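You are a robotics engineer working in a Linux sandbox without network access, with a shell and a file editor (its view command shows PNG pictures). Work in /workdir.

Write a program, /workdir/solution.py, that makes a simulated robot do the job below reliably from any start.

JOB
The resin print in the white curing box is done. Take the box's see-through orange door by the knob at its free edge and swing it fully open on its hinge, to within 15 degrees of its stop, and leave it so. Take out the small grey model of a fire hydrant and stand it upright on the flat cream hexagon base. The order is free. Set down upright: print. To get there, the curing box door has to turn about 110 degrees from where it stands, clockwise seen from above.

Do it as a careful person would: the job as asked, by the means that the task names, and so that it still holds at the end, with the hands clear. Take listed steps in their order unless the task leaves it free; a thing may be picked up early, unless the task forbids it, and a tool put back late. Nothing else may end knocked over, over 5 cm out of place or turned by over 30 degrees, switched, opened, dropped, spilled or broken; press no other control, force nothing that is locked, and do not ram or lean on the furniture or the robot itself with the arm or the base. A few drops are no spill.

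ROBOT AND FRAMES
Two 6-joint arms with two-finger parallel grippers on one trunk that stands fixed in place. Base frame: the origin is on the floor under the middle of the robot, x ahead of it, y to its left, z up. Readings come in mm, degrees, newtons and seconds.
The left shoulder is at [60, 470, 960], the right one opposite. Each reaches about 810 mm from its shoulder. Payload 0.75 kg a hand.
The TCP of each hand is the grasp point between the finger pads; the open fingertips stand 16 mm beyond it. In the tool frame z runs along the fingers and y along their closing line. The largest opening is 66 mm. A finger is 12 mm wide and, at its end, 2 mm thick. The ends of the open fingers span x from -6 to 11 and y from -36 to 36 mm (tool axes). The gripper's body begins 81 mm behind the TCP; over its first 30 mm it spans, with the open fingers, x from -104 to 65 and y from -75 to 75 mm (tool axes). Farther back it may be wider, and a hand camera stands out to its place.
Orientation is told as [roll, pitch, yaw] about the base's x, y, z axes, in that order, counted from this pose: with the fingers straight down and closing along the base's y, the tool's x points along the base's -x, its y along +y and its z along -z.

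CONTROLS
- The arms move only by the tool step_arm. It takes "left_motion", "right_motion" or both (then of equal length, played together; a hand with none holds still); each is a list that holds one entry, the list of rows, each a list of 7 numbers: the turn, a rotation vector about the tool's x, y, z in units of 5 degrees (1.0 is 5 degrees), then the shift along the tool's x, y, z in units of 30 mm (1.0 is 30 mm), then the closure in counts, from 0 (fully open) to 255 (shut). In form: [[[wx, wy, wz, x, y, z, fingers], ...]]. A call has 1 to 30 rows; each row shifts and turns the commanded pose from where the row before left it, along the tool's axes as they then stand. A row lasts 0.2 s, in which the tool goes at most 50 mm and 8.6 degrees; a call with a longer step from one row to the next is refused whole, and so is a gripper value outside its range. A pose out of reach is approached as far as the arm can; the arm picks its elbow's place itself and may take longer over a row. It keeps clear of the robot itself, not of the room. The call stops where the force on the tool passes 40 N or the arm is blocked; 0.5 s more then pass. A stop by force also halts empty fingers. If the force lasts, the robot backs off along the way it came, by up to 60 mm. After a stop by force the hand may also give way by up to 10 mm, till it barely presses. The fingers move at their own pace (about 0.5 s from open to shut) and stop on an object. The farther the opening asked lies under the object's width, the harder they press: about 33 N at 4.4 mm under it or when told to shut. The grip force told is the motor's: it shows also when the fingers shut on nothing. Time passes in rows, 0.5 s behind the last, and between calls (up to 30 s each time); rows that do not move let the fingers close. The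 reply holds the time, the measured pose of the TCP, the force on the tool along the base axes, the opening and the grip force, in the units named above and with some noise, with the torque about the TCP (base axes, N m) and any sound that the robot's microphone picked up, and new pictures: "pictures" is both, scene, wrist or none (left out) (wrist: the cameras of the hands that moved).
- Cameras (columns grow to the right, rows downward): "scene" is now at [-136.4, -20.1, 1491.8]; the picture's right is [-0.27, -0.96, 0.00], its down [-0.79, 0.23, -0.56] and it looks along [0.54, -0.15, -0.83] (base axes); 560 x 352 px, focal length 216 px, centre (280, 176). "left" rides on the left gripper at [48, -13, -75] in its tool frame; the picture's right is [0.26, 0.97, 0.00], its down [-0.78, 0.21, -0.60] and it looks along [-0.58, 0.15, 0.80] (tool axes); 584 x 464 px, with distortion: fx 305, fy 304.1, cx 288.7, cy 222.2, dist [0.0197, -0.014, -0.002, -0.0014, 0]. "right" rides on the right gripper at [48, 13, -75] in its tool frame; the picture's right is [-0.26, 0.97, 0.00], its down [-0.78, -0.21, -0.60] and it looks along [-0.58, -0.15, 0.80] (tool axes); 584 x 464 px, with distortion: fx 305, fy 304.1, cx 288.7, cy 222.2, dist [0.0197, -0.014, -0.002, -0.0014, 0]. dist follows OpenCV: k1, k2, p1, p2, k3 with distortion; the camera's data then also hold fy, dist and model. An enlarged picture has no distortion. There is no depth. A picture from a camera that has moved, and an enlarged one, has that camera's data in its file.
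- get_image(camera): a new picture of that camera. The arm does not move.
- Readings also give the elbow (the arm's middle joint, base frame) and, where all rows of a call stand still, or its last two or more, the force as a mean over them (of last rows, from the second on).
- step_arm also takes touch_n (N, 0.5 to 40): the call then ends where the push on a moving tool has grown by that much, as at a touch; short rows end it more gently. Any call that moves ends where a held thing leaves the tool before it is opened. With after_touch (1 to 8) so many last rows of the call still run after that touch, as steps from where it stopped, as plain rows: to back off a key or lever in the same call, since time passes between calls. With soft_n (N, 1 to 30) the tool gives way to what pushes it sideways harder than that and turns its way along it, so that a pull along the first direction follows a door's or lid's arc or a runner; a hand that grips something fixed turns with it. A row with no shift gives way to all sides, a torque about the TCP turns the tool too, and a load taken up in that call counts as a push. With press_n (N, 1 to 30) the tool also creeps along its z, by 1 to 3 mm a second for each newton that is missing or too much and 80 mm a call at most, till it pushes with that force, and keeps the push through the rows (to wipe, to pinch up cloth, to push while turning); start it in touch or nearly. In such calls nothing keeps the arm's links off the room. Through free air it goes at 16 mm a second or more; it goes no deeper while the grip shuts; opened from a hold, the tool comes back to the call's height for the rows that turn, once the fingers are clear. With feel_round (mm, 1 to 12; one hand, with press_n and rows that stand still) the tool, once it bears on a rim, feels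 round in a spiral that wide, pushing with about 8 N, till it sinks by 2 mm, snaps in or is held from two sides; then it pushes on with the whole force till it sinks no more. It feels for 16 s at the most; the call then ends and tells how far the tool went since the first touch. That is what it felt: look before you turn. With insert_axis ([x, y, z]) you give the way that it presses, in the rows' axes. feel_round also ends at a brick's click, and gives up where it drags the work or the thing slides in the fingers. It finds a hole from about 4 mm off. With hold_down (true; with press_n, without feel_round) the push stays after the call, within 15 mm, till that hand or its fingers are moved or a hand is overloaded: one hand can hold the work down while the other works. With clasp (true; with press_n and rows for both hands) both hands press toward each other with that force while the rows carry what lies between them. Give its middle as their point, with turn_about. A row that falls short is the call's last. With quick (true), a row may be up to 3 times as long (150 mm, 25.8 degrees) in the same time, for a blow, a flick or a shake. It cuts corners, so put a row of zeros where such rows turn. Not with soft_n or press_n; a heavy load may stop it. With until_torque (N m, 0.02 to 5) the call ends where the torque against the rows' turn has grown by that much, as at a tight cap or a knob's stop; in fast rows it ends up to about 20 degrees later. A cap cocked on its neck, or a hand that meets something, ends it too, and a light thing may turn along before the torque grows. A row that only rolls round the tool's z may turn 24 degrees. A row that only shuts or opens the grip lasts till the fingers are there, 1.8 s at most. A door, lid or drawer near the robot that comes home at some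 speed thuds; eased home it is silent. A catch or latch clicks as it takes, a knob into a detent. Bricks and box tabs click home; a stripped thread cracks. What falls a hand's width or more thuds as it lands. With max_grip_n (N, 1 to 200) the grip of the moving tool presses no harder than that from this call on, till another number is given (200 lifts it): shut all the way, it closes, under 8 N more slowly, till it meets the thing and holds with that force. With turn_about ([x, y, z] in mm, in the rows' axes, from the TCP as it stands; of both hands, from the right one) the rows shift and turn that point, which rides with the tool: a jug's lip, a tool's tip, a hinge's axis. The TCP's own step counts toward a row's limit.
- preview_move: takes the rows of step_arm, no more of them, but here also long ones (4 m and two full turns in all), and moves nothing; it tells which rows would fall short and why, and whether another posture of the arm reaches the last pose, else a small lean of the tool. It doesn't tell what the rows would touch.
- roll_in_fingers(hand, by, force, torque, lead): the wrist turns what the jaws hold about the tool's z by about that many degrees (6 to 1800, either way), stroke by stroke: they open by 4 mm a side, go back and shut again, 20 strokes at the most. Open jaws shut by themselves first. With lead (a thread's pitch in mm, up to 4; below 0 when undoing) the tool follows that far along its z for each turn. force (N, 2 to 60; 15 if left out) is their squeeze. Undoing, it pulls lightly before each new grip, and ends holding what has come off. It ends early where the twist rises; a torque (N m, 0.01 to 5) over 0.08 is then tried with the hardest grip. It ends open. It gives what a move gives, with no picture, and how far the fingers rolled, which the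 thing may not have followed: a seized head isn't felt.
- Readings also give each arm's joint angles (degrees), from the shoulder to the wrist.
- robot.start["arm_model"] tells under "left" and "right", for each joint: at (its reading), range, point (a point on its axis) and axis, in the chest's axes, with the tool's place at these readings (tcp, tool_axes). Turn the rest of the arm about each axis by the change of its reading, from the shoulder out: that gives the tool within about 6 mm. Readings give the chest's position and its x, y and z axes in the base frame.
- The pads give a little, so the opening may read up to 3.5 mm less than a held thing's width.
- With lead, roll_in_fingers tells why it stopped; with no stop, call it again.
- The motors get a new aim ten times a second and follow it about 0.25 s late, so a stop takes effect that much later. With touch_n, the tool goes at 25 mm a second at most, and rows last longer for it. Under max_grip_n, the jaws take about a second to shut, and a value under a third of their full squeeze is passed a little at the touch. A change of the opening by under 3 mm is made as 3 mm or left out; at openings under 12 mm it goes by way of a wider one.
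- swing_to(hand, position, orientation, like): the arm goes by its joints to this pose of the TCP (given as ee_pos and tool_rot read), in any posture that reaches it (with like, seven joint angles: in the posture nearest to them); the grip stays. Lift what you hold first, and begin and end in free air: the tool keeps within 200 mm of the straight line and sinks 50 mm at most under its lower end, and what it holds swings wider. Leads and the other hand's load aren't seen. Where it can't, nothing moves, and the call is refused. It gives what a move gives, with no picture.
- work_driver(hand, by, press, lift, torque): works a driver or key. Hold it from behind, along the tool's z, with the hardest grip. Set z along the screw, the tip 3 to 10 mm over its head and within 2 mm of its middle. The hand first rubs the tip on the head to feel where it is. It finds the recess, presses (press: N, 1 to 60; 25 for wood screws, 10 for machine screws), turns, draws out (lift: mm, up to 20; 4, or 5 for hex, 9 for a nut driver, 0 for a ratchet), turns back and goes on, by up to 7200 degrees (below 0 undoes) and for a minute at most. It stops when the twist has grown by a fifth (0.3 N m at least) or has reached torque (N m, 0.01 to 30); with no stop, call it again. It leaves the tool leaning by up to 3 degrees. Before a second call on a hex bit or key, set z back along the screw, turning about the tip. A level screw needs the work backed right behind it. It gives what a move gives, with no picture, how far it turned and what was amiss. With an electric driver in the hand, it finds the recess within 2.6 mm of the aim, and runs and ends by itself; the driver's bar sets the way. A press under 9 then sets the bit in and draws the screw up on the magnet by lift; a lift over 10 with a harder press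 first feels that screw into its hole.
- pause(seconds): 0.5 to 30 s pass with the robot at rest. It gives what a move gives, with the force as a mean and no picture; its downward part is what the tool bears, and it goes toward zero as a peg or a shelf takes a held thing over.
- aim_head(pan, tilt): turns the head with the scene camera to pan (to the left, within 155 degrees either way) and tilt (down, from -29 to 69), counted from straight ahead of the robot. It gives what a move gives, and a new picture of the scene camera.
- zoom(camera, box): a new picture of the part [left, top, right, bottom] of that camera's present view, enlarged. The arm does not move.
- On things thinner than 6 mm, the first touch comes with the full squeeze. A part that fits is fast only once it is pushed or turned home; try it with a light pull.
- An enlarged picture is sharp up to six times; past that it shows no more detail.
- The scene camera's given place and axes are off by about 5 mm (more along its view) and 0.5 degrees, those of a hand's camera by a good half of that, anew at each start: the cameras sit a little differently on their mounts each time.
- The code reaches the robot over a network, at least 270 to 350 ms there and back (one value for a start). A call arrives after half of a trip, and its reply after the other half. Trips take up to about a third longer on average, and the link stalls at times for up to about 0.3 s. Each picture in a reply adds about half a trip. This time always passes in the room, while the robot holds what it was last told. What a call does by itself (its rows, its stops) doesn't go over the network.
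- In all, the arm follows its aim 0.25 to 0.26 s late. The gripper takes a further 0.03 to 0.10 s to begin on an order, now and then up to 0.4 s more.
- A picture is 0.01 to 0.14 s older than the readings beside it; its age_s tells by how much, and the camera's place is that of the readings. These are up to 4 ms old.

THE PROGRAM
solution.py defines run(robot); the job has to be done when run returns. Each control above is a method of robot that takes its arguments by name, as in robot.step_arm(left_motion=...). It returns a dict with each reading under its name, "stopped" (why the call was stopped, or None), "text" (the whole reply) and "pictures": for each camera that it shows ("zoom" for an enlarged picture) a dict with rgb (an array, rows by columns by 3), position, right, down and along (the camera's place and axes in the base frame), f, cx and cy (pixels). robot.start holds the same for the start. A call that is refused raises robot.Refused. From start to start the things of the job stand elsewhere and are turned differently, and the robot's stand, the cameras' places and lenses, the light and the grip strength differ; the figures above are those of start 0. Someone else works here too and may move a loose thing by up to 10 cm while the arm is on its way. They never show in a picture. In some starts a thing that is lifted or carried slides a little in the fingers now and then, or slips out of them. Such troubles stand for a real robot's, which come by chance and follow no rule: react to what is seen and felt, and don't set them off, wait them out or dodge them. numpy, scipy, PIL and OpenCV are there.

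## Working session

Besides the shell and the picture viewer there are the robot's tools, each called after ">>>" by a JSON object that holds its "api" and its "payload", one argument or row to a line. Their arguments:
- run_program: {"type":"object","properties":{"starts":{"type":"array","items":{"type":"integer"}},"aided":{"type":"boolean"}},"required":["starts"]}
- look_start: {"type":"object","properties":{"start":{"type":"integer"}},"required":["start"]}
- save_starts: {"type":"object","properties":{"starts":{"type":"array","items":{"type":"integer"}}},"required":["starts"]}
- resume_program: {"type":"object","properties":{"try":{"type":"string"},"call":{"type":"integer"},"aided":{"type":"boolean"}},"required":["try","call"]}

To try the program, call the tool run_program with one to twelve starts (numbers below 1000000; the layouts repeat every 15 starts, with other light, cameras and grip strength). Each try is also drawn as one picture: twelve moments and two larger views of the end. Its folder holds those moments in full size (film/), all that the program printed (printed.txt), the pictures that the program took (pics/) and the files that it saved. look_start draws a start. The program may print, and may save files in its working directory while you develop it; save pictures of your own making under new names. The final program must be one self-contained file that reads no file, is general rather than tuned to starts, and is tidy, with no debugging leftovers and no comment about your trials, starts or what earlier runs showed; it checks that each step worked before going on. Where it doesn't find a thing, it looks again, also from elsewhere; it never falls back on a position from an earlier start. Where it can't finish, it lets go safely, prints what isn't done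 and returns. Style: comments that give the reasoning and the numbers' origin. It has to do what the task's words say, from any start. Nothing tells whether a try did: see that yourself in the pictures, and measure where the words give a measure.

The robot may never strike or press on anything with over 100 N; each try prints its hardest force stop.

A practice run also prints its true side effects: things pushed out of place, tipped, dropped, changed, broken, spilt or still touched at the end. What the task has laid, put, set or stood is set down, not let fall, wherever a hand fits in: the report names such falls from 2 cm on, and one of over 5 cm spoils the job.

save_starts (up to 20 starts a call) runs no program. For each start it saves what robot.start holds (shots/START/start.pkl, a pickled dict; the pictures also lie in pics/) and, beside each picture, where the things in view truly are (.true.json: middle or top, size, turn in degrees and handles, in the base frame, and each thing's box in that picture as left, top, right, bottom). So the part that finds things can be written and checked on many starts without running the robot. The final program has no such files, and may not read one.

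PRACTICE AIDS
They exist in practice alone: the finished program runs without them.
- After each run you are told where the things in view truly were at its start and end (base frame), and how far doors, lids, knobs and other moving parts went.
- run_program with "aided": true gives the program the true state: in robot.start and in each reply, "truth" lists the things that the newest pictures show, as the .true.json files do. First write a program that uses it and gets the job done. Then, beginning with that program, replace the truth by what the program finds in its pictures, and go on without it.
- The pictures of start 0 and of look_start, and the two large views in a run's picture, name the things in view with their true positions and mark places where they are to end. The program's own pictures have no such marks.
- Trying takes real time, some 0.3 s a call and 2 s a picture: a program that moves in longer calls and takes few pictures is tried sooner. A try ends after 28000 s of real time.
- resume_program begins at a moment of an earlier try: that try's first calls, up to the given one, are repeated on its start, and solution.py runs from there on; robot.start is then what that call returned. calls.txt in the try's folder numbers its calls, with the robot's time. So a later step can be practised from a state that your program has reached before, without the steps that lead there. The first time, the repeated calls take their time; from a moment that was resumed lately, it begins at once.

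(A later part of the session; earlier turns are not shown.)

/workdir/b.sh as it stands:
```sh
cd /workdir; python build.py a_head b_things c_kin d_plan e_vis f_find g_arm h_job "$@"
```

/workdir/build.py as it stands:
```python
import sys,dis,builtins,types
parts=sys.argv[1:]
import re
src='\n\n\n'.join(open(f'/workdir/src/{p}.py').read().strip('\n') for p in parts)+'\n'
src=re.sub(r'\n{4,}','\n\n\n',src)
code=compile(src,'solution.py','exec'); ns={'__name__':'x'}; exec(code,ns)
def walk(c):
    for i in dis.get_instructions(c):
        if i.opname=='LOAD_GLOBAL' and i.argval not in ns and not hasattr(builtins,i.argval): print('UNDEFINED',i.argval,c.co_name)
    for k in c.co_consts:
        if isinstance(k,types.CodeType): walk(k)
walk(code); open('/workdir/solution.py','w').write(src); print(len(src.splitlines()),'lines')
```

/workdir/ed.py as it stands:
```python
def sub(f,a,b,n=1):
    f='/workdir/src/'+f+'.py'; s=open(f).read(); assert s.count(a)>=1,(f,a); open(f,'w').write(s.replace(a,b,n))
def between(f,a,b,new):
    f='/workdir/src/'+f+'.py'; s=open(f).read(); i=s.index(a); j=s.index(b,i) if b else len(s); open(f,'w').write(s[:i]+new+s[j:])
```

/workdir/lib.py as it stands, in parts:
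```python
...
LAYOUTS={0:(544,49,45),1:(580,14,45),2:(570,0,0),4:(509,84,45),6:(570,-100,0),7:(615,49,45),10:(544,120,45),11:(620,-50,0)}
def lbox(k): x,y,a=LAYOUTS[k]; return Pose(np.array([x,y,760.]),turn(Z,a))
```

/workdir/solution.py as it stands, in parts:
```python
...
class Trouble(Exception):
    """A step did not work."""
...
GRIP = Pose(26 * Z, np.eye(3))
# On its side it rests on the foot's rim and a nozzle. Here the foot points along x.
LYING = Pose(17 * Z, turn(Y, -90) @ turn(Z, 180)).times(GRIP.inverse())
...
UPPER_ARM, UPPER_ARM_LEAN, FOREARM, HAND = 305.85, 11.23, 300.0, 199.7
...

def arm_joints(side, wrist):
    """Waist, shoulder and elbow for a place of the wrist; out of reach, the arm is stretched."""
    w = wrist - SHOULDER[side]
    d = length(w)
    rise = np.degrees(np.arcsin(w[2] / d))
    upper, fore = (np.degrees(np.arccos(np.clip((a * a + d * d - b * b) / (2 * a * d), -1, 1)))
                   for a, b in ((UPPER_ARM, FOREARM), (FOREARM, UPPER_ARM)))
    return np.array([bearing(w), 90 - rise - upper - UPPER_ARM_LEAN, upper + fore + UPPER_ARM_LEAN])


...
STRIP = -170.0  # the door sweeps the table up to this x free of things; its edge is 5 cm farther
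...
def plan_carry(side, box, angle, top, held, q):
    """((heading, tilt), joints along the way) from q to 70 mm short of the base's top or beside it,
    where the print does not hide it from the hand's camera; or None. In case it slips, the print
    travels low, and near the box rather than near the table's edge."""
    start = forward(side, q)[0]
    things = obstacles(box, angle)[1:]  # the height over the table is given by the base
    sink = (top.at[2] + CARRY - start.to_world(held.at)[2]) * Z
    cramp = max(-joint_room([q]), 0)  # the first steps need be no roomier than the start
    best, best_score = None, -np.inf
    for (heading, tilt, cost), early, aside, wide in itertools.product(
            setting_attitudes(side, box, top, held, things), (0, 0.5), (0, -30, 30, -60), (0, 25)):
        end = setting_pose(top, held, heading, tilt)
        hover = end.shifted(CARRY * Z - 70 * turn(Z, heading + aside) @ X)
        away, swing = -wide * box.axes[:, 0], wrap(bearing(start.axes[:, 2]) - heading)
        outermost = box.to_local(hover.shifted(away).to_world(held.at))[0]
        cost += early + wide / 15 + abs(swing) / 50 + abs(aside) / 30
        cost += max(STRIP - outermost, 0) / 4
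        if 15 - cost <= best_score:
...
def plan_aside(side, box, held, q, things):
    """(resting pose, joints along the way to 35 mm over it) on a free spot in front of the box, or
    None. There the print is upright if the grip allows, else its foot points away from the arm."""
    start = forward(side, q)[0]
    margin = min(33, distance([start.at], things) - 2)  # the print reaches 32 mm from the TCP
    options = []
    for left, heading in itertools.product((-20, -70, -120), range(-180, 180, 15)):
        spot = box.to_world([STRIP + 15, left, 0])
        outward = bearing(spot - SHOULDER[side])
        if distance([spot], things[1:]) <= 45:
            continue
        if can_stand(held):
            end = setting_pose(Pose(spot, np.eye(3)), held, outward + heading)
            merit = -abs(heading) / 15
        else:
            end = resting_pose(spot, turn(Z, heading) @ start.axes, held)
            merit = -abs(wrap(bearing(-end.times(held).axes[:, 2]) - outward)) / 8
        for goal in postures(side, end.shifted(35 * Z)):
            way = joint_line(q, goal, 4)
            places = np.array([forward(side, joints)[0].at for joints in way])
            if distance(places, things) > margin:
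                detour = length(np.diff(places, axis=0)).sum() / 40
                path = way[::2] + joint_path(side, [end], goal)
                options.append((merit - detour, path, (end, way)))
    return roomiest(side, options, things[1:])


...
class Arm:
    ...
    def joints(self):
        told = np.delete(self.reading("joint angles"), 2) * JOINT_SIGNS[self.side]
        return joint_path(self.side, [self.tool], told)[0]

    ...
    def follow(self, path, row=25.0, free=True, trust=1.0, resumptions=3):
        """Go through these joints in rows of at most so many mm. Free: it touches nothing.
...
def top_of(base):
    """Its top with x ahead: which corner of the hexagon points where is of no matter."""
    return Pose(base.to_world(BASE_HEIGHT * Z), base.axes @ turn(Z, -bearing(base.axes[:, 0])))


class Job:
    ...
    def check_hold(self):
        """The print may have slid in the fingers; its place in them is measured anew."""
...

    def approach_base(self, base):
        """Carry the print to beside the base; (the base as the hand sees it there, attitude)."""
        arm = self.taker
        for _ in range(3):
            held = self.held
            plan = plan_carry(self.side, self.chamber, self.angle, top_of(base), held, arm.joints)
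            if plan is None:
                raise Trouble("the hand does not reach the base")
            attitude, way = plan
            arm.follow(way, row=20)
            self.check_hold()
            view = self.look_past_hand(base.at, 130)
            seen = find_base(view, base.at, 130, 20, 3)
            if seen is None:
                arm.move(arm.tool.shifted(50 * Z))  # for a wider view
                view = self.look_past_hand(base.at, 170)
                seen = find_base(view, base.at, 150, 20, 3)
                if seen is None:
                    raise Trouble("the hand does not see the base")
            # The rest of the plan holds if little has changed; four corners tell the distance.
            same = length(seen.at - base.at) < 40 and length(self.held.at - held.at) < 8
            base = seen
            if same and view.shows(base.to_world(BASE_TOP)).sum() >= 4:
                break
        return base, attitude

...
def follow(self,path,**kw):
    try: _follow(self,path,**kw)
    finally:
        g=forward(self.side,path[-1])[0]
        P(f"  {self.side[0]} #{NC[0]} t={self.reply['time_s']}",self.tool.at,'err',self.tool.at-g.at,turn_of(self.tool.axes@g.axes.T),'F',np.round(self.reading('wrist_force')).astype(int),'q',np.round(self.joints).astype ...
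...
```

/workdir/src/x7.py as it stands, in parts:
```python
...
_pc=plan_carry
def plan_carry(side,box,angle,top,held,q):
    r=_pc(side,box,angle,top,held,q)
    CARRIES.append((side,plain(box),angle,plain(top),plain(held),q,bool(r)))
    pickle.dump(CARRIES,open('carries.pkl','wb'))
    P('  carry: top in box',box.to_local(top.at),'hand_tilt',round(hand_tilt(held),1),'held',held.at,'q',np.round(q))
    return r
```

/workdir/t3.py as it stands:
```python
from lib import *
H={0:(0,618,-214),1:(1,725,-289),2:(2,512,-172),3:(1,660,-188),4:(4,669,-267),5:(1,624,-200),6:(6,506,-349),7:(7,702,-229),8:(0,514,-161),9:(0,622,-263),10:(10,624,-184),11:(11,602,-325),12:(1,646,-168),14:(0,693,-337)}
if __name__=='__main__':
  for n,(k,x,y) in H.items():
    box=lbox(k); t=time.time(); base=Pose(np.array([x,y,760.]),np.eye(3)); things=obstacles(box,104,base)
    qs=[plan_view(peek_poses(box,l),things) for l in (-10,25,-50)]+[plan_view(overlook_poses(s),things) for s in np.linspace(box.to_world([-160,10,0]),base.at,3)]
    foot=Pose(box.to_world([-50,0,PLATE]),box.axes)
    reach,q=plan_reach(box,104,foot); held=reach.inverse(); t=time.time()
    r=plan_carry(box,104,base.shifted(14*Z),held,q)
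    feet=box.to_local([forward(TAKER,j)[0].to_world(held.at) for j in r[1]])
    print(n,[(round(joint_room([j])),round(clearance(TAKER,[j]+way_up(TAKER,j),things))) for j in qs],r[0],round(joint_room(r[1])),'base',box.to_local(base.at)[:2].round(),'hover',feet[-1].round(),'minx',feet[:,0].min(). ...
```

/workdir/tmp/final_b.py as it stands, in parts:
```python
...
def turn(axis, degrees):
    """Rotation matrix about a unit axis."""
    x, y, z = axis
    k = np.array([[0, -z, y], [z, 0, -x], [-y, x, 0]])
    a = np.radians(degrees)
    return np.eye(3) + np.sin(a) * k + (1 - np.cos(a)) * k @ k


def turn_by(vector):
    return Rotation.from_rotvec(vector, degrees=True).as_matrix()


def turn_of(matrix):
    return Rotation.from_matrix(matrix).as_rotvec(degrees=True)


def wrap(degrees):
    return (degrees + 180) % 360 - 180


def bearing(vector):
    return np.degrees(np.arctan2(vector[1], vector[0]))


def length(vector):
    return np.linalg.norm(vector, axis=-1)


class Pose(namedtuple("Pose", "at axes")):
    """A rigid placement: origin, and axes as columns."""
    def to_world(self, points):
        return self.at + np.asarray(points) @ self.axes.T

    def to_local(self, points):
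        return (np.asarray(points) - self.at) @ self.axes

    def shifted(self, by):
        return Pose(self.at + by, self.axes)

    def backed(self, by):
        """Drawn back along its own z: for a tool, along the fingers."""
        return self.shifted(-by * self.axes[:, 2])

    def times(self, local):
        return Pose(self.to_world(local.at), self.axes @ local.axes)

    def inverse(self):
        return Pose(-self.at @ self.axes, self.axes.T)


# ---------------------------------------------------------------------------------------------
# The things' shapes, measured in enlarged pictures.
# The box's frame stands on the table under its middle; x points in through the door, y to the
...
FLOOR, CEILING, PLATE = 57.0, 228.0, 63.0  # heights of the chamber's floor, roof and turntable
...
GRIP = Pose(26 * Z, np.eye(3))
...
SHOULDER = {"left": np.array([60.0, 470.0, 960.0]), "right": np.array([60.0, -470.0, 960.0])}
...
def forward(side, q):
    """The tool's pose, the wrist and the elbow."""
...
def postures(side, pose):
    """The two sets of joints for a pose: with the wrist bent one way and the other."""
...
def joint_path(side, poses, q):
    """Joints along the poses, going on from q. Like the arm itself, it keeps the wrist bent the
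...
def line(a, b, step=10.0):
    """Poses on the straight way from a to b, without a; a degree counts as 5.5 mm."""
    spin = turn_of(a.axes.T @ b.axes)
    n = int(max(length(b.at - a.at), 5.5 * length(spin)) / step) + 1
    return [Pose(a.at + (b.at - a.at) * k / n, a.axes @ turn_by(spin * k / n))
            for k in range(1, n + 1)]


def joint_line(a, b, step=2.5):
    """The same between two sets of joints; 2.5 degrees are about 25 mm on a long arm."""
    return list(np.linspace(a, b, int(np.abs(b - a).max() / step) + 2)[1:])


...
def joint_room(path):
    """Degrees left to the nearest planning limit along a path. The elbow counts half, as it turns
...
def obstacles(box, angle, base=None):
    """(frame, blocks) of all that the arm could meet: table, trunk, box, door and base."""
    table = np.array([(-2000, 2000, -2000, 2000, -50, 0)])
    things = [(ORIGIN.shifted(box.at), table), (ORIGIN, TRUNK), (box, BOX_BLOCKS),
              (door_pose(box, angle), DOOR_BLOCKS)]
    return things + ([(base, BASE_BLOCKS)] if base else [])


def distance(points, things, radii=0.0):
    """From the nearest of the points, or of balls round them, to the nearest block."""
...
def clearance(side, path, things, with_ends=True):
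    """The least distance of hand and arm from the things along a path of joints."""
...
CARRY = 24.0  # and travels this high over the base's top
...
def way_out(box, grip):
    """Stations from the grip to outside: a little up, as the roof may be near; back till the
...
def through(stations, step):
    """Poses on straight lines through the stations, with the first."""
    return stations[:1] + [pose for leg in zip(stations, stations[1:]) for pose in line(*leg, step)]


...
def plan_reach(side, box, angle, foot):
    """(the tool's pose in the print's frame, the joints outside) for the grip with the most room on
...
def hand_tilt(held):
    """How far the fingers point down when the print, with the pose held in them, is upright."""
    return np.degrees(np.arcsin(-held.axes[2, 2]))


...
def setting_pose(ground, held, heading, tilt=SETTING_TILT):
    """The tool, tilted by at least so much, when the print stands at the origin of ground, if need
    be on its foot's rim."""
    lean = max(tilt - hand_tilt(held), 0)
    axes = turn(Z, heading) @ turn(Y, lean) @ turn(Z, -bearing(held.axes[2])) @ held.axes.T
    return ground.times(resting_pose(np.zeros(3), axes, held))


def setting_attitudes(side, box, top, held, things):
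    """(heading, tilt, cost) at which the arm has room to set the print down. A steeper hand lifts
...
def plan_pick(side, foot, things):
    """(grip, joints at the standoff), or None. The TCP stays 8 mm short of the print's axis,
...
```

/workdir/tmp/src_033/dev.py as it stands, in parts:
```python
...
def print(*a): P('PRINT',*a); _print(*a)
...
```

```bash
cd /workdir && cat lib.py | head -40; cat > t30.py <<'E'
from lib import *
import pickle,sys
def un(x): return Pose(x[1],x[2]) if isinstance(x,tuple) and x[0]=='pose' else x
def load(run): return [[un(x) for x in c] for c in pickle.load(open(f'runs/{run}/carries.pkl','rb'))]
if __name__=='__main__':
  for side,box,angle,top,held,q,ok in load('034_start48')[:2]:
    print('----',np.round(q),hand_tilt(held),'box tilt',turn_of(box.axes))
    start = forward(side, q)[0]
    things = obstacles(box, angle)[1:]
    sink = (top.at[2] + CARRY - start.to_world(held.at)[2]) * Z
    for heading,tilt,cost in setting_attitudes(side, box, top, held, things):
      end = setting_pose(top, held, heading, tilt)
      print(round(heading),round(tilt),[(np.round(p).astype(int).tolist(),round(joint_room([p])),round(clearance(side,[p],things))) for p in postures(side,end)])
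      best=None
      for early,aside,wide in itertools.product((0, 0.5), (0, -30, 30, -60), (0, 25)):
        hover = end.shifted(CARRY * Z - 70 * turn(Z, heading + aside) @ X)
        away, swing = -wide * box.axes[:, 0], wrap(bearing(start.axes[:, 2]) - heading)
        low = Pose(start.at + sink + away, turn(Z, swing * (1 - early)) @ hover.axes)
        way = joint_path(side, through([start, low, hover.shifted(away), hover], 20)[1:], q)
        setting = through([hover, end.shifted(CARRY * Z), end, end.backed(60)], 30)
        rest = joint_path(side, setting, way[-1])
        feet = [forward(side, joints)[0].to_world(held.at) for joints in way + rest[:4]]
        r=[joint_room(way[:4]),joint_room(way[4:]),joint_room(rest),clearance(side, way[2::2] + rest, things) - 12,distance(feet, things) - 35]
        if best is None or min(r)>min(best[0]): best=(r,early,aside,wide,np.round(np.min(way+rest,0)),np.round(np.max(way+rest,0)))
      print('      ',np.round(best[0],1),*best[1:])
E
python t30.py
```

```text
import sys,pickle,glob,time
from showlog import load,label
from mont import mont
import os
for f in ['a_head.py','b_things.py','c_kin.py','d_plan.py','e_vis.py','f_find.py']:
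    if os.path.exists('/workdir/src/'+f): exec(compile(open('/workdir/src/'+f).read(),f,'exec'))
np.set_printoptions(precision=1,suppress=True,linewidth=200)
def canvas(v,s=1,gamma=1):
    im=cv2.resize(v.rgb[:,:,::-1].copy(),None,fx=s,fy=s,interpolation=cv2.INTER_CUBIC)
    return (255*(im/255.)**gamma).astype(np.uint8)
def dots(im,v,P,s=1,col=(0,255,0),r=3):
    for u in np.atleast_2d(v.project(P)):
        if abs(u).max()<5000: cv2.circle(im,(int(round(u[0]*s*4-2)),int(round(u[1]*s*4-2))),r,col,-1,cv2.LINE_AA,2)
    return im
def show(im,v,shape,pose,s=1,col=(0,255,0),sp=5): return dots(im,v,pose.to_world(v.outline(shape,pose,sp/s)[0]),s,col)
def wire(im,v,pose,b,s=1,col=(0,255,0)):
    C=cuboid(*b)
    for i in range(8):
        for j in range(i):
            if bin(i^j).count('1')==1 and length(C[i]-C[j])>0: dots(im,v,pose.to_world(np.linspace(C[i],C[j],int(length(C[i]-C[j])/2)+2)),s,col,2)
def tbox(e):
    o=e['truth']['curing box']; return Pose(np.array([*o['centre'][:2],760.]),turn(Z,o['yaw']))
def hit(v,pose,u,axis,val):
    o=pose.to_local(v.camera.at); d=pose.axes.T@v.camera.axes@np.r_[(np.array(u)-v.centre)/v.f,1]
    return o+d*(val-o[axis])/d[axis]
_best_of=best_of; Q=[]
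def best_of(fits,least):
    fits=list(fits); Q[:]=sorted([round(float(f.quality),2) for f in fits])[::-1]; return _best_of(fits,least)
def err(p,t): return 'NONE' if p is None else f"{p.at-t.at} {turn_of(p.axes@t.axes.T)}"
def tbase(e):
    o=e['truth']['bare hexagon base']; return Pose(np.array([*o['centre'][:2],760.]),turn(Z,o['yaw']))
LAYOUTS={0:(544,49,45),1:(580,14,45),2:(570,0,0),4:(509,84,45),6:(570,-100,0),7:(615,49,45),10:(544,120,45),11:(620,-50,0)}
def lbox(k): x,y,a=LAYOUTS[k]; return Pose(np.array([x,y,760.]),turn(Z,a))
---- [  44.   27.  103.  -50.    9. -122.] 46.37349709896767 box tilt [ 0.9  0.9 45.2]
30 41 [([24, 48, 74, 16, 15, 161], 4, 13), ([24, 48, 74, -164, -15, -19], 1, 13)]
       [  0.4  -9.8 -37.1 -12.  -19.7] 0 -60 0 [  24.   29.   74.  -67.    6. -202.] [  44.   48.  103.   19.   18. -105.]
40 41 [([22, 49, 72, 38, 21, 131], 15, 25), ([22, 49, 72, -142, -21, -49], 15, 25)]
       [-14.4 -63.8 -69.3 -12.  -11.6] 0.5 -60 0 [  20.   29.   72.  -58.    4. -234.] [  43.   49.  103.   43.   23. -117.]
50 41 [([19, 51, 68, 46, 29, 115], 13, 35), ([19, 51, 68, -134, -29, -65], 13, 35)]
       [-67.2 -88.1 -88.1   2.9  -3.8] 0.5 -60 0 [  17.   28.   68.  -44.    2. -253.] [  43.   51.  104.   60.   31. -130.]
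60 41 [([17, 54, 62, 48, 39, 106], 10, 41), ([17, 54, 62, -132, -39, -74], 10, 41)]
       [-34.8 -95.9 -95.9  11.5   4.9] 0 30 0 [  10.   29.   62.  -67.    3. -261.] [  44.   54.  103.   61.   44. -105.]
70 41 [([15, 58, 54, 47, 50, 101], 6, 51), ([15, 58, 54, -133, -50, -79], 6, 51)]
       [-48.6 -98.4 -98.1  11.2   2.9] 0 30 0 [   8.   29.   54.  -67.    3. -263.] [  44.   58.  103.   62.   56. -105.]
80 41 [([14, 65, 41, 45, 62, 97], -1, 56), ([14, 65, 41, -135, -62, -83], -1, 56)]
       [ -62.8 -100.  -100.6   10.9   -0.2] 0 30 0 [   8.   29.   31.  -67.    3. -266.] [  44.   67.  103.   62.   72. -105.]
40 53 [([22, 52, 64, 21, 31, 149], 12, 19), ([22, 52, 64, -159, -31, -31], 6, 19)]
       [  3.5 -40.7 -48.4 -12.  -10.5] 0 -60 0 [  21.   28.   63.  -36.   11. -213.] [  44.   52.  102.   22.   34. -136.]
50 53 [([20, 53, 60, 29, 37, 133], 11, 30), ([20, 53, 60, -151, -37, -47], 11, 30)]
       [-17.1 -64.4 -65.3  -0.   -2.8] 0.5 -60 0 [  19.   28.   60.  -32.    9. -230.] [  43.   53.  102.   33.   40. -142.]
60 53 [([19, 56, 55, 34, 46, 121], 8, 36), ([19, 56, 55, -146, -46, -59], 8, 36)]
       [-28.1 -80.8 -80.8  11.6   4.4] 0.5 -60 0 [  16.   27.   54.  -31.    8. -246.] [  43.   56.  102.   40.   48. -143.]
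70 53 [([17, 60, 46, 36, 55, 112], 4, 43), ([17, 60, 46, -144, -55, -68], 4, 43)]
       [ -4.  -88.3 -88.3  10.9   5.5] 0 30 0 [  10.   28.   46.  -36.   11. -253.] [  44.   60.  102.   39.   60. -136.]
80 53 [([16, 67, 33, 36, 67, 107], -3, 53), ([16, 67, 33, -144, -67, -73], -3, 53)]
       [ -7.3 -90.9 -91.3  10.2   2. ] 0 30 0 [  10.   28.   18.  -36.   11. -256.] [  44.   72.  102.   39.   79. -136.]
40 60 [([23, 56, 52, 12, 44, 158], 7, 18), ([23, 56, 52, -168, -44, -22], -3, 18)]
       [  5.3 -38.7 -38.7   2.4  10.8] 0 -30 0 [  22.   28.   52.  -33.   12. -204.] [  44.   56.  101.   14.   47. -139.]
50 60 [([22, 57, 49, 18, 49, 143], 6, 22), ([22, 57, 49, -162, -49, -37], 3, 22)]
       [-11.2 -51.  -53.3  -5.1  -1.8] 0.5 -60 0 [  20.   28.   48.  -28.   11. -218.] [  43.   57.  101.   19.   51. -146.]
60 60 [([20, 60, 44, 23, 55, 131], 3, 33), ([20, 60, 44, -157, -55, -49], 3, 33)]
       [-17.4 -67.1 -67.1   5.3   5.7] 0.5 -60 0 [  18.   27.   43.  -28.   10. -232.] [  43.   60.  102.   26.   58. -146.]
70 60 [([19, 64, 35, 25, 63, 122], -1, 37), ([19, 64, 35, -155, -63, -58], -1, 37)]
       [-22.9 -79.6 -79.6   4.5   7. ] 0.5 30 0 [  12.   27.   33.  -28.    9. -245.] [  43.   64.  102.   28.   67. -147.]
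40 67 [([24, 63, 36, 7, 60, 162], -1, 17), ([24, 63, 36, -173, -60, -18], -8, 17)]
       [  4.2 -32.8 -33.4  -7.3  12.6] 0 -30 0 [  23.   27.   34.  -31.   12. -198.] [  44.   63.  101.    8.   63. -141.]
50 67 [([23, 65, 32, 11, 63, 150], -3, 20), ([23, 65, 32, -169, -63, -30], -4, 20)]
       [ -6.3 -43.3 -45.8 -11.6  -0.8] 0.5 -60 0 [  22.   27.   30.  -28.   11. -211.] [  43.   65.  101.   12.   67. -145.]
---- [ 46.  31. 105. -86.  15. -78.] 43.91552872353533 box tilt [-0.5  0.8 44.1]
29 41 [([23, 48, 77, 24, 10, 152], 4, 15), ([23, 48, 77, -156, -10, -28], 4, 15)]
       [  2.9  -6.3 -51.4 -12.  -21.7] 0 -60 0 [  23.   31.   77.  -92.    5. -216.] [ 46.  48. 106.  32.  15. -73.]
39 41 [([20, 49, 75, 50, 18, 118], 12, 28), ([20, 49, 75, -130, -18, -62], 12, 28)]
       [ -2.1 -84.6 -84.6 -12.  -13.4] 0 -60 0 [  19.   31.   75.  -97.    1. -250.] [ 46.  49. 106.  62.  19. -73.]
49 41 [([18, 51, 71, 55, 27, 105], 13, 37), ([18, 51, 71, -125, -27, -75], 13, 37)]
       [   1.4 -126.9 -143.9   25.    21.2] 0.5 0 25 [  12.   27.   71. -309.    7.  -71.] [ 45.  51. 114. -96.  29. 110.]
59 41 [([16, 54, 65, 54, 38, 99], 10, 45), ([16, 54, 65, -126, -38, -81], 10, 45)]
       [  -4.5 -133.4 -143.1   16.4   11.2] 0 0 0 [  10.   31.   65. -308.    3.  -73.] [ 46.  54. 106. -92.  39. 102.]
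69 41 [([14, 58, 57, 52, 49, 94], 6, 55), ([14, 58, 57, -128, -49, -86], 6, 55)]
       [  -4.6 -139.3 -144.6   16.1   10.2] 0 0 0 [   7.   31.   57. -310.    3.  -73.] [ 46.  58. 106. -92.  51.  97.]
79 41 [([12, 64, 44, 49, 61, 92], 0, 59), ([12, 64, 44, -131, -61, -88], 0, 59)]
       [  -4.2 -144.2 -146.8   15.5    8.4] 0 0 0 [   6.   31.   44. -312.    3.  -73.] [ 46.  64. 106. -92.  64.  94.]
29 51 [([24, 50, 69, 9, 23, 167], -2, 15), ([24, 50, 69, -171, -23, -13], -6, 15)]
       [  5.4 -26.6 -29.3  -4.4  23.4] 0 -30 25 [  23.   28.   68.  -73.    9. -194.] [ 46.  50. 108.  10.  25. -91.]
39 51 [([21, 51, 67, 26, 27, 143], 13, 21), ([21, 51, 67, -154, -27, -37], 11, 21)]
       [  4.1 -54.9 -55.6 -12.    2.5] 0 -60 25 [  20.   28.   67.  -73.    9. -221.] [ 46.  51. 108.  30.  29. -91.]
49 51 [([19, 52, 64, 35, 34, 126], 12, 33), ([19, 52, 64, -145, -34, -54], 12, 33)]
       [  2.4 -73.2 -73.2  -1.7  -4.5] 0.5 -60 0 [  17.   30.   63.  -79.    8. -238.] [ 45.  52. 105.  40.  36. -89.]
59 51 [([17, 55, 58, 39, 42, 114], 9, 39), ([17, 55, 58, -141, -42, -66], 9, 39)]
       [  4.7 -88.7 -88.7  12.4   3.4] 0 -60 0 [  14.   31.   58.  -68.   10. -254.] [ 45.  55. 103.  46.  45. -97.]
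69 51 [([16, 59, 50, 40, 53, 107], 5, 47), ([16, 59, 50, -140, -53, -73], 5, 47)]
       [  4.4 -93.4 -93.4  11.4   6.7] 0 30 0 [   9.   31.   50.  -68.   10. -258.] [ 45.  59. 103.  44.  58. -97.]
79 51 [([14, 66, 37, 39, 64, 102], -2, 57), ([14, 66, 37, -141, -64, -78], -2, 57)]
       [  4.6 -95.4 -96.3   9.9   3.1] 0 30 0 [   8.   31.   26.  -68.   10. -261.] [ 45.  69. 103.  45.  75. -97.]
39 58 [([22, 54, 57, 14, 39, 154], 10, 20), ([22, 54, 57, -166, -39, -26], -1, 20)]
       [  9.2 -35.6 -42.7 -12.  -11.2] 0 -60 0 [  21.   31.   56.  -66.   15. -208.] [ 45.  54. 103.  15.  42. -98.]
49 58 [([20, 56, 54, 22, 44, 139], 8, 26), ([20, 56, 54, -158, -44, -41], 7, 26)]
       [  9.2 -56.2 -58.3  -4.8  -3.2] 0 -60 0 [  19.   31.   53.  -66.   15. -223.] [ 45.  56. 103.  23.  46. -98.]
59 58 [([19, 58, 49, 26, 51, 127], 5, 36), ([19, 58, 49, -154, -51, -53], 5, 36)]
       [  9.2 -72.9 -72.9  10.2   4.6] 0 -60 0 [  17.   31.   48.  -66.   15. -238.] [ 45.  58. 103.  31.  53. -98.]
69 58 [([17, 62, 40, 29, 59, 117], 1, 40), ([17, 62, 40, -151, -59, -63], 1, 40)]
       [  9.2 -84.1 -84.1  10.2   9.1] 0 30 0 [  11.   31.   39.  -66.   15. -249.] [ 45.  62. 103.  31.  63. -98.]
-1 65 [([28, 63, 36, -14, 59, -147], -1, 8), ([28, 63, 36, 166, -59, 33], -1, 8)]
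       [  9.2  14.3  -1.6 -12.    6.2] 0 0 0 [  28.   31.   35.  -66.   15. -151.] [ 45.  63. 103. -13.  62. -99.]
39 65 [([23, 60, 43, 9, 53, 160], 2, 20), ([23, 60, 43, -171, -53, -20], -6, 20)]
       [  9.2 -35.6 -36.1  -3.1  11.9] 0 -30 0 [  22.   31.   42.  -66.   15. -201.] [ 45.  60. 103.   9.  56. -99.]
49 65 [([21, 61, 40, 14, 57, 147], 1, 23), ([21, 61, 40, -166, -57, -33], -1, 23)]
       [  9.2 -46.7 -49.4 -11.9  -2.1] 0 -60 0 [  20.   31.   38.  -66.   15. -214.] [ 45.  61. 103.  14.  60. -99.]
59 65 [([20, 64, 34, 17, 63, 136], -2, 28), ([20, 64, 34, -163, -63, -44], -2, 28)]
       [  9.2 -61.9 -61.9  -3.9   5.7] 0 -60 0 [  19.   31.   32.  -66.   15. -227.] [ 45.  64. 103.  20.  66. -99.]
```

```bash
cd /workdir && cat > /tmp/e.py <<'E'
import sys; sys.path.insert(0,'/workdir')
from ed import *
sub('d_plan','''# ---------------------------------------------------------------------------------------------
# Planning for a print that has slipped''','''def bent_over(side, q, held, things):
    """Joints for the hand turned across the forearm's line, to which it has a short, free swing
    from q. With the camera on top the two rolls add up to half a turn, so their ranges leave no way
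    round that line: the wrist has to go through straight and bend the other way."""
    start = forward(side, q)[0]
    for spin in (15, -15, 25, -25, 35, -35, 50, -50):
        pose = Pose(start.at + 10 * Z, turn(Z, spin) @ start.axes)  # a swing ends 1 cm low
        goal = postures(side, pose)[int(q[4] > 0)]
        if joint_room([goal]) > 3 and abs((goal - q)[[3, 5]].sum()) < 90:
            way = joint_line(q, goal, 5)
            load = [forward(side, joints)[0].times(held).to_world(GRIP.at) for joints in way]
            if min(clearance(side, way, things), distance(load, things, 32)) > 10:
                yield goal


# ---------------------------------------------------------------------------------------------
# Planning for a print that has slipped''')
E
python /tmp/e.py
cat > t31.py <<'E'
from t3 import *
from multiprocessing import Pool
import pickle
LAYOUTS[13]=(292,409,97); H[13]=(13,628,337)
def case(k):
    rng=np.random.default_rng(1000+k); n=list(H)[k%15]; lay,x,y=H[n]; box=lbox(lay); side='left' if n==13 else 'right'
    base=np.array([x,y,774.]); kind=['plain','print moved','base moved','table'][(k//15)%4]
    if kind=='base moved' or kind=='table' and rng.random()<.3:
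        while True:
            b=base+turn(Z,rng.uniform(0,360))@X*rng.uniform(50,100); l=box.to_local(b)
            if l[0]>-175 and (l[1]<-150 or l[0]<-150) and l[0]<30: base=b; break
    ch=Pose(box.at+rng.normal(0,6,3),turn_by(rng.normal(0,2.5,3))@box.axes)
    top=Pose(base+ch.at-box.at+rng.normal(0,5,3),np.eye(3))
    if kind=='table':
        spot=np.array([*ch.to_world([rng.uniform(-175,-135),rng.uniform(-130,20),0])[:2],top.at[2]-14]); foot=Pose(spot,np.eye(3))
        if length((spot-top.at)[:2])<70: return None
        r=plan_pick(side,foot,obstacles(ch,105,top.shifted(-14*Z)))
        if r is None: return None
        grip,q=r; grip=Pose(grip.at,turn_by(rng.normal(0,1,3))@grip.axes); held=grip.inverse().times(foot)
        q=joint_path(side,line(forward(side,q)[0],grip)+[grip.shifted(35*Z)],q)[-1]
    else:
        spot=[-50,0] if kind!='print moved' else [rng.uniform(-50,25),rng.uniform(-38,38)]
        foot=Pose(ch.to_world([*spot,PLATE]),ch.axes); r=plan_reach(side,ch,105,foot)
        if r is None: return None
        grip,q=r; ch=Pose(ch.at+rng.normal(0,4,3),turn_by(rng.normal(0,1.5,3))@ch.axes)
        out=way_out(ch,Pose(ch.to_world([*spot,PLATE]),ch.axes).times(grip))[-1]
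        q=joint_path(side,[out],q)[0]; held=grip.inverse()
    g=held.times(GRIP); held=Pose(g.at,turn(Y,rng.normal(0,4))@g.axes).times(GRIP.inverse())
    return n,kind,side,tuple(ch),tuple(held),q,tuple(top)
def carry(a):
    n,kind,side,ch,held,q,top=a; ch,held,top=Pose(*ch),Pose(*held),Pose(*top); t=time.process_time()
    r=plan_carry(side,ch,105,top,held,q)
    if r: return n,kind,'direct',round(r[0][1]),round(joint_room(r[1]))
    tried=0
    for g in bent_over(side,q,held,obstacles(ch,105,top.shifted(-14*Z))):
        r=plan_carry(side,ch,105,top,held,g); tried+=1
        if r:
            P=np.array([forward(side,j)[0].at for j in joint_line(q,g)])
            return n,kind,'flip',round(r[0][1]),round(joint_room(r[1])),np.round(q),np.round(g),round(length(P-P[0]).max()),round(time.process_time()-t,1)
    return n,kind,'NONE',tried,np.round(q),ch.to_local(top.at).round(),len(list(setting_attitudes(side,ch,top,held,obstacles(ch,105)[1:]))),round(hand_tilt(held))
if __name__=='__main__':
    if not os.path.exists('tmp/cases.pkl'): pickle.dump(Pool(2).map(case,range(360)),open('tmp/cases.pkl','wb'))
    E=[e for e in pickle.load(open('tmp/cases.pkl','rb')) if e]
    R=Pool(2).map(carry,E)
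    import collections; print(sorted(collections.Counter(r[1:3] for r in R).items()))
    for k,r in enumerate(R):
        if r[2]!='direct': print(k,*r)
E
time OMP_NUM_THREADS=1 OPENBLAS_NUM_THREADS=1 python t31.py
```

```text
[(('base moved', 'NONE'), 15), (('base moved', 'direct'), 73), (('base moved', 'flip'), 2), (('plain', 'NONE'), 1), (('plain', 'direct'), 87), (('plain', 'flip'), 2), (('print moved', 'NONE'), 1), (('print moved', 'direct'), 85), (('print moved', 'flip'), 1), (('table', 'NONE'), 4), (('table', 'direct'), 78), (('table', 'flip'), 4)]
31 1 base moved NONE 0 [  48.   29.  112. -147.   24.  -27.] [ -19. -284.    2.] 1 28
44 13 base moved NONE 0 [-55.  32.  97.  23.  94.  20.] [-108. -417.   -2.] 0 44
52 7 table NONE 2 [  36.   39.   89.  -59.   18. -107.] [-111. -353.   -4.] 0 40
57 12 table NONE 0 [ 46.  33. 104. -91.  14. -75.] [ -76. -179.    7.] 16 44
72 12 plain flip 41 9 [  43.   28.  103.  -28.    6. -149.] [  38.   27.  101. -125.  -14.  -64.] 27 1.0
90 0 base moved flip 41 9 [  53.   28.  101.  -56.   15. -112.] [  45.   26.  101. -131.  -14.  -60.] 30 2.0
91 1 base moved NONE 1 [ 37.  29. 102.  70.  11. 104.] [ -83. -323.   36.] 0 36
92 2 base moved NONE 0 [ 66.  48.  65. -53.  61. -83.] [  23. -164.   12.] 22 44
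104 13 base moved NONE 0 [-54.  30. 100.  24.  94.  20.] [ -98. -378.  -14.] 0 38
116 12 table flip 41 7 [ 35.  32. 102. -74.  14. -93.] [  27.   30.  103. -114.  -10.  -77.] 14 0.8
131 12 plain flip 41 9 [  43.   31.  109. -171.   17.  -10.] [  37.   30.  108.  -48.  -20. -146.] 51 1.1
151 3 base moved NONE 2 [ 40.  30. 100.  49.  12. 123.] [ -12. -170.   12.] 0 42
156 8 base moved NONE 0 [  50.   30.  115. -161.   25.  -12.] [ -97. -156.   11.] 11 33
162 13 base moved NONE 0 [-51.  36.  90.  20.  98.  21.] [-190. -351.   18.] 0 46
206 0 base moved NONE 0 [  49.   31.  113. -160.   22.  -15.] [-122. -164.   27.] 16 33
212 6 base moved NONE 0 [ 62.  34.  92. -59.  53. -76.] [  32. -203.    9.] 31 35
213 7 base moved NONE 4 [  44.   35.   90.  -21.   11. -146.] [ -29. -213.   40.] 0 48
220 13 base moved NONE 0 [-54.  31.  97.  21.  94.  23.] [ -26. -291.   17.] 0 30
224 3 table flip 41 7 [ 46.  32. 106. -98.  14. -67.] [  38.   30.  107.  -79.  -10. -110.] 11 1.1
232 12 table flip 41 7 [ 35.  33. 101. -81.  14. -84.] [  27.   31.  102. -103.  -10.  -85.] 8 1.0
261 12 print moved NONE 0 [  46.   29.  112. -146.   23.  -26.] [ -86. -182.   22.] 15 37
265 1 base moved NONE 0 [ 39.  31. 111. 152.  26.  15.] [-119. -386.   -1.] 0 31
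271 7 base moved flip 41 5 [  45.   34.   92.  -46.    9. -127.] [  40.   33.   92. -133.  -12.  -52.] 26 0.1
282 3 table NONE 0 [ 44.  31. 103. -81.  16. -83.] [ -66. -205.   32.] 20 43
290 12 table flip 41 12 [ 48.  33. 103. -86.  16. -79.] [ 36.  31. 103. -99. -17. -99.] 10 0.8
296 3 plain NONE 0 [  48.   31.  113. -152.   25.  -22.] [ -63. -203.   -1.] 10 33
320 12 print moved flip 41 6 [  43.   28.  113. -157.   17.  -16.] [  37.   26.  112.  -40.  -17. -147.] 45 1.2
325 2 base moved NONE 0 [ 67.  41.  79. -57.  53. -84.] [  20. -197.    0.] 30 36
334 11 base moved NONE 0 [ 60.  42.  82. -66.  48. -77.] [  36. -244.    7.] 53 46
350 12 table NONE 0 [ 39.  36.  97. -76.  14. -88.] [ -10. -164.   13.] 0 43
real	8m38.427s
user	15m51.954s
sys	0m48.737s
```

```bash
cd /workdir && ls runs/033_start42; for f in runs/*/dev.txt; do n=$(grep -c "TRUE bare" $f); if [ "$n" -gt 1 ]; then echo $f; grep "TRUE bare" $f | sed -n '1p;$p' | cut -c1-100; fi; done 2>/dev/null | head -70
```

```text
calls.txt
film
film.png
pics
printed.txt
solution.py
runs/032_start38/dev.txt
   TRUE bare hexagon [574.0, -178.0, 767.0] [-139.3 -181.7    7. ] tilt 0 yaw 24.0
   TRUE bare hexagon [607.0, -187.0, 767.0] [-122.3 -211.4    7. ] tilt 0 yaw 24.0
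```

```bash
cd /workdir && cat > t32.py <<'E'
from t31 import *
E=[e for e in pickle.load(open('tmp/cases.pkl','rb')) if e]
for k in (31,44,52,91,104,151,162,213,220,265,350):
    n,kind,side,ch,held,q,top=E[k]; ch,held,top=Pose(*ch),Pose(*held),Pose(*top); th=obstacles(ch,105)[1:]
    o=[]
    for tilt in (41,48,55,62):
      for h in bearing(ch.axes[:,0])+np.arange(-85,86,5):
        for p in postures(side,setting_pose(top,held,h,tilt)):
            r=joint_room([p])
            if r>-30: o.append((min(r,clearance(side,[p],th)-12),round(r),round(h),tilt,np.round(p)))
    b=max(o,key=lambda x:x[0]); print(k,n,top.at.round(),'dist',round(length((top.at-SHOULDER[side])[:2])),round(b[0],1),*b[1:])
print('flip cases')
for k in (57,156,206,261,282,296):
    n,kind,side,ch,held,q,top=E[k]; ch,held,top=Pose(*ch),Pose(*held),Pose(*top); things=obstacles(ch,105,top.shifted(-14*Z))
    start=forward(side,q)[0]; print(k,np.round(q),ch.to_local(start.at))
    for spin in (15,25,35,50):
        pose = Pose(start.at + 10 * Z, turn(Z, spin) @ start.axes); goal = postures(side, pose)[int(q[4] > 0)]
        way = joint_line(q, goal, 5); load = [forward(side, joints)[0].times(held).to_world(GRIP.at) for joints in way]
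        print('   ',spin,np.round(goal),round(joint_room([goal])),[round(clearance(side,way,[t])) for t in things],[round(distance(load,[t],32)) for t in things])
E
OMP_NUM_THREADS=1 python t32.py
```

```text
31 1 [ 752. -219.  788.] dist 736 -4.0 -4 26 41 [ 19.  68.  35.  11.  28. 165.]
44 13 [719. 349. 774.] dist 670 -8.7 11 12 41 [-16.  53.  66.  49.  26. 114.]
52 7 [ 788. -277.  774.] dist 754 -8.1 -8 11 41 [  16.   72.   29.   -7.   30. -172.]
91 1 [ 775. -260.  778.] dist 745 -5.9 -6 9 41 [  18.   70.   33.  -14.   29. -162.]
104 13 [680. 376. 776.] dist 628 -6.4 18 12 48 [-14.  46.  78.  47.  24. 116.]
151 3 [ 692. -108.  750.] dist 728 -8.8 -9 56 41 [ 23.  73.  32.  39.  40. 124.]
162 13 [678. 290. 777.] dist 644 -7.0 10 18 55 [-23.  54.  59.  32.  44. 121.]
213 7 [ 731. -136.  774.] dist 750 -13.4 -13 -45 62 [  33.   77.   11.  -27.   86. -102.]
220 13 [580. 415. 774.] dist 523 16.6 22 57 62 [-15.  40.  83.  34.  53.  88.]
265 1 [ 798. -323.  779.] dist 752 -8.3 -8 14 41 [ 11.  72.  28.   5.  31. 173.]
350 12 [ 703. -105.  772.] dist 740 -12.0 -12 7 41 [  35.   76.   21.  -30.   44. -136.]
flip cases
57 [ 46.  33. 104. -91.  14. -75.] [-141.7  -16.2   67.9]
    15 [  41.   31.  106.   -5.   -1. -175.] -10 [38, 124, 15, 43, 108] [16, 253, 6, 80, 108]
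    25 [  38.   31.  105.  -89.  -10. -101.] 4 [48, 124, 15, 47, 106] [25, 266, 3, 85, 108]
    35 [  35.   32.  103. -100.  -19.  -99.] 13 [48, 124, 14, 47, 105] [26, 266, -2, 83, 108]
    50 [  31.   35.   97. -111.  -33. -101.] 27 [48, 123, 6, 45, 105] [26, 264, -11, 77, 108]
156 [  50.   30.  115. -161.   25.  -12.] [-150.     0.3   98. ]
    15 [  43.   28.  115.  -28.  -24. -160.] 5 [21, 94, 45, 47, 91] [6, 179, 32, 66, 93]
    25 [  39.   29.  112.  -54.  -29. -144.] 21 [21, 110, 42, 48, 86] [6, 190, 31, 72, 89]
    35 [  35.   31.  108.  -74.  -36. -133.] 30 [19, 116, 37, 48, 80] [5, 198, 31, 73, 85]
    50 [  31.   36.   99.  -94.  -48. -124.] 28 [16, 118, 29, 48, 71] [2, 207, 28, 73, 78]
206 [  49.   31.  113. -160.   22.  -15.] [-150.    -6.6   98. ]
    15 [  42.   29.  113.  -31.  -22. -160.] 5 [24, 110, 43, 46, 78] [10, 196, 33, 71, 84]
    25 [  38.   30.  110.  -58.  -27. -143.] 21 [23, 125, 43, 47, 74] [9, 205, 32, 78, 80]
    35 [  35.   32.  106.  -77.  -34. -132.] 28 [21, 125, 40, 48, 69] [8, 212, 32, 80, 76]
    50 [  31.   37.   97.  -97.  -47. -124.] 27 [18, 123, 31, 48, 63] [4, 221, 30, 80, 71]
261 [  46.   29.  112. -146.   23.  -26.] [-150.   -10.1   98. ]
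    15 [  40.   27.  113.  -18.  -20. -168.] -3 [23, 122, 42, 46, 113] [8, 221, 33, 69, 118]
    25 [  36.   28.  111.  -50.  -24. -146.] 18 [24, 126, 42, 47, 110] [9, 232, 32, 79, 115]
    35 [  32.   30.  107.  -71.  -31. -133.] 25 [23, 126, 40, 48, 106] [9, 240, 32, 82, 112]
    50 [  27.   34.   99.  -93.  -44. -124.] 30 [21, 124, 30, 48, 99] [6, 249, 29, 83, 107]
282 [ 44.  31. 103. -81.  16. -83.] [-147.3  -53.5   72.9]
    15 [ 39.  29. 105. 114.  -2.  68.] -6 [20, 125, 21, 35, 103] [17, 251, 10, 91, 100]
    25 [  36.   29.  105. -100.   -8.  -87.] 2 [60, 125, 21, 78, 100] [38, 285, 6, 122, 99]
    35 [  33.   30.  103. -104.  -18.  -93.] 12 [60, 125, 18, 78, 97] [38, 284, 2, 120, 98]
    50 [  29.   33.   97. -113.  -32.  -97.] 26 [60, 124, 11, 76, 96] [38, 283, -5, 113, 98]
296 [  48.   31.  113. -152.   25.  -22.] [-150.    -3.4   98. ]
    15 [  41.   29.  113.  -18.  -23. -170.] -5 [20, 114, 44, 47, 149] [6, 207, 32, 63, 154]
    25 [  36.   30.  111.  -47.  -27. -151.] 14 [20, 125, 43, 47, 145] [7, 219, 32, 73, 150]
    35 [  33.   32.  107.  -69.  -33. -138.] 27 [20, 125, 38, 48, 140] [6, 228, 31, 76, 147]
    50 [  28.   36.   99.  -91.  -45. -128.] 28 [18, 123, 29, 48, 134] [4, 239, 28, 77, 141]
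```

```bash
cd /workdir && cat > /tmp/e.py <<'E'
import sys; sys.path.insert(0,'/workdir')
from ed import *
between('d_plan','def bent_over(','# ---------------------------------------------------------------------------------------------\n# Planning for a print that has slipped','''def plan_bend_over(side, q, held, things):
    """(joints along the way to a nearly straight wrist, joints with it bent the other way), or
    None. With the camera on top the two rolls add up to half a turn, so their ranges leave the hand
    no way from one side of the forearm's line to the other but through that line."""
    roll = (q[3] + q[5]) / 2  # a quarter turn each: the wrist bends sideways
    for back in (20, 50):
        arm = arm_joints(side, forward(side, q)[0].backed(back).at, FOREARM + HAND)
        near, far = (np.r_[arm, roll, bend * np.sign(q[4]), roll] for bend in (10, -10))
        way = joint_line(q, near)
        path = way + joint_line(near, far)
        load = [forward(side, joints)[0].times(held).to_world(GRIP.at) for joints in path]
        room = min(clearance(side, path, things), distance(load, things, PRINT_REACH))
        if room > 8 and joint_room([far]) > 0:
            return way, far
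    return None


''')
sub('c_kin','''def arm_joints(side, wrist):
    """Waist, shoulder and elbow for a place of the wrist; out of reach, the arm is stretched."""
    w = wrist - SHOULDER[side]''','''def arm_joints(side, point, beyond=FOREARM):
    """Waist, shoulder and elbow for a point so far beyond the elbow, as a rule the wrist. Out of
    reach, the arm is stretched."""
    w = point - SHOULDER[side]''')
sub('c_kin','((UPPER_ARM, FOREARM), (FOREARM, UPPER_ARM))','((UPPER_ARM, beyond), (beyond, UPPER_ARM))')
sub('b_things','''# On its side it rests''','''PRINT_REACH = 32.0  # no part of it is farther from there
# On its side it rests''')
sub('d_plan','''    margin = min(33, distance([start.at], things) - 2)  # the print reaches 32 mm from the TCP
''','''    margin = min(PRINT_REACH + 1, distance([start.at], things) - 2)
''')
between('d_plan','    for (heading, tilt, cost), early, aside, wide in itertools.product(','        setting = through(','''    for (heading, tilt, cost), early, aside, (wide, round_corner) in itertools.product(
            setting_attitudes(side, box, top, held, things), (0, 0.5), (0, -30, 30, -60),
            ((0, False), (25, False), (0, True))):
        end = setting_pose(top, held, heading, tilt)
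        hover = end.shifted(CARRY * Z - 70 * turn(Z, heading + aside) @ X)
        # A base beside the box is reached by way of a place in front of the box's corner.
        depth = round_corner * max((hover.at - start.at) @ inward, 0)
        corner = hover.shifted(-(wide + depth) * inward)
        swing = wrap(bearing(start.axes[:, 2]) - heading)
        cost += early + wide / 15 + 2 * round_corner + abs(swing) / 50 + abs(aside) / 30
        cost += max(STRIP - box.to_local(corner.to_world(held.at))[0], 0) / 4
        if 15 - cost <= best_score:
            continue
        # Early is the share of its turn that the hand makes while it sinks.
        low = Pose(start.at + sink - wide * inward, turn(Z, swing * (1 - early)) @ hover.axes)
        way = joint_path(side, through([start, low, corner, hover], 20)[1:], q)
''')
sub('d_plan','''    start = forward(side, q)[0]
    things = obstacles(box, angle)[1:]  # the height''','''    start, inward = forward(side, q)[0], box.axes[:, 0]
    things = obstacles(box, angle)[1:]  # the height''')
sub('h_job','''    def approach_base(self, base):
        """Carry the print to beside the base; (the base as the hand sees it there, attitude)."""
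        arm = self.taker
        for _ in range(3):
            held = self.held
            plan = plan_carry(self.side, self.chamber, self.angle, top_of(base), held, arm.joints)
            if plan is None:
                raise Trouble("the hand does not reach the base")
            attitude, way = plan
            arm.follow(way, row=20)
            self.check_hold()
''','''    def carry_to(self, base):
        """To beside the base, if need be with the wrist bent over; gives the setting attitude."""
        def plan_from(q):
            return plan_carry(self.side, self.chamber, self.angle, top_of(base), self.held, q)

        arm = self.taker
        plan = plan_from(arm.joints)
        if plan is None:
            bend = plan_bend_over(self.side, arm.joints, self.held, self.things)
            plan = bend and plan_from(bend[1])
            if plan is None:
                raise Trouble("the hand does not reach the base")
            arm.follow(bend[0], row=20)
            arm.swing(bend[1])
            if arm.joints[4] * bend[1][4] < 0:
                raise Trouble("the wrist did not bend over")
        attitude, way = plan
        arm.follow(way, row=20)
        self.check_hold()
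        return attitude

    def approach_base(self, base):
        """Carry the print to beside the base; (the base as the hand sees it there, attitude)."""
        arm = self.taker
        for _ in range(3):
            held = self.held
            attitude = self.carry_to(base)
''')
E
python /tmp/e.py; sh b.sh; awk 'length>100' solution.py
python - <<'E'
s=open('/workdir/t31.py').read()
a=s.index("    tried=0"); b=s.index("    return n,kind,'NONE'")
s=s[:a]+'''    tried=0
    b=plan_bend_over(side,q,held,obstacles(ch,105,top.shifted(-14*Z)))
    if b:
        g=b[1]; r=plan_carry(side,ch,105,top,held,g); tried+=1
        if r:
            P=np.array([forward(side,j)[0].at for j in [q]+b[0]+joint_line(b[0][-1],g)])
            return n,kind,'flip',round(r[0][1]),round(joint_room(r[1])),np.round(q),np.round(g),round(length(P-P[0]).max()),round(time.process_time()-t,1)
'''+s[b:]
s=s.replace("    R=Pool(2).map(carry,E)","    K=[int(a) for a in sys.argv[1:]] or range(len(E)); R=Pool(2).map(carry,[E[k] for k in K],1)").replace("for k,r in enumerate(R):\n        if r[2]!='direct'","for k,r in zip(K,R):\n        if r[2]!='direct' or sys.argv[1:]")
open('/workdir/t31.py','w').write(s)
E
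time OMP_NUM_THREADS=1 OPENBLAS_NUM_THREADS=1 python t31.py 57 72 90 92 116 131 156 206 212 224 232 261 271 282 290 296 320 325 334 220 31
```

```text
1613 lines
[(('base moved', 'NONE'), 2), (('base moved', 'direct'), 4), (('base moved', 'flip'), 4), (('plain', 'flip'), 3), (('print moved', 'flip'), 2), (('table', 'flip'), 6)]
57 12 table flip 41 4 [ 46.  33. 104. -91.  14. -75.] [ 42.  29. 108. -83. -10. -83.] 45 2.1
72 12 plain flip 41 6 [  43.   28.  103.  -28.    6. -149.] [ 42.  24. 108. -88. -10. -88.] 42 1.5
90 0 base moved flip 41 6 [  53.   28.  101.  -56.   15. -112.] [ 49.  23. 109. -84. -10. -84.] 44 2.5
92 2 base moved direct 41 7
116 12 table flip 41 5 [ 35.  32. 102. -74.  14. -93.] [ 30.  27. 108. -83. -10. -83.] 45 1.4
131 12 plain flip 41 5 [  43.   31.  109. -171.   17.  -10.] [ 42.  26. 107. -90. -10. -90.] 42 1.4
156 8 base moved flip 41 5 [  50.   30.  115. -161.   25.  -12.] [ 47.  24. 112. -86. -10. -86.] 43 2.4
206 0 base moved flip 41 6 [  49.   31.  113. -160.   22.  -15.] [ 46.  25. 110. -88. -10. -88.] 43 1.8
212 6 base moved direct 41 26
224 3 table flip 41 4 [ 46.  32. 106. -98.  14. -67.] [ 42.  28. 110. -83. -10. -83.] 45 1.9
232 12 table flip 41 5 [ 35.  33. 101. -81.  14. -84.] [ 31.  28. 106. -82. -10. -82.] 45 1.8
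261 12 print moved flip 41 5 [  46.   29.  112. -146.   23.  -26.] [ 42.  24. 110. -86. -10. -86.] 44 1.7
271 7 base moved flip 41 4 [  45.   34.   92.  -46.    9. -127.] [ 43.  30.  99. -86. -10. -86.] 43 0.2
282 3 table flip 41 4 [ 44.  31. 103. -81.  16. -83.] [ 39.  26. 108. -82. -10. -82.] 45 2.2
290 12 table flip 41 4 [ 48.  33. 103. -86.  16. -79.] [ 43.  28. 108. -83. -10. -83.] 45 1.6
296 3 plain flip 41 4 [  48.   31.  113. -152.   25.  -22.] [ 44.  25. 110. -87. -10. -87.] 44 1.7
320 12 print moved flip 41 5 [  43.   28.  113. -157.   17.  -16.] [ 41.  23. 111. -86. -10. -86.] 43 2.0
325 2 base moved direct 41 17
334 11 base moved direct 41 16
220 13 base moved NONE 0 [-54.  31.  97.  21.  94.  23.] [ -26. -291.   17.] 0 30
31 1 base moved NONE 1 [  48.   29.  112. -147.   24.  -27.] [ -19. -284.    2.] 1 28
real	0m19.571s
user	0m36.300s
sys	0m0.433s
```

```bash
cd /workdir && cat > src/x8.py <<'E'
_pc2=plan_carry
ONCE=[1]
def plan_carry(side,box,angle,top,held,q):
    if ONCE[0]:
        ONCE[0]=0
        b=plan_bend_over(side,q,held,obstacles(box,angle))
        if b and _pc(side,box,angle,top,held,b[1]):
            P('   PRINT forced flip'); return None
    return _pc2(side,box,angle,top,held,q)
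E
sh b.sh dev x7 x8
```

```text
1714 lines
```

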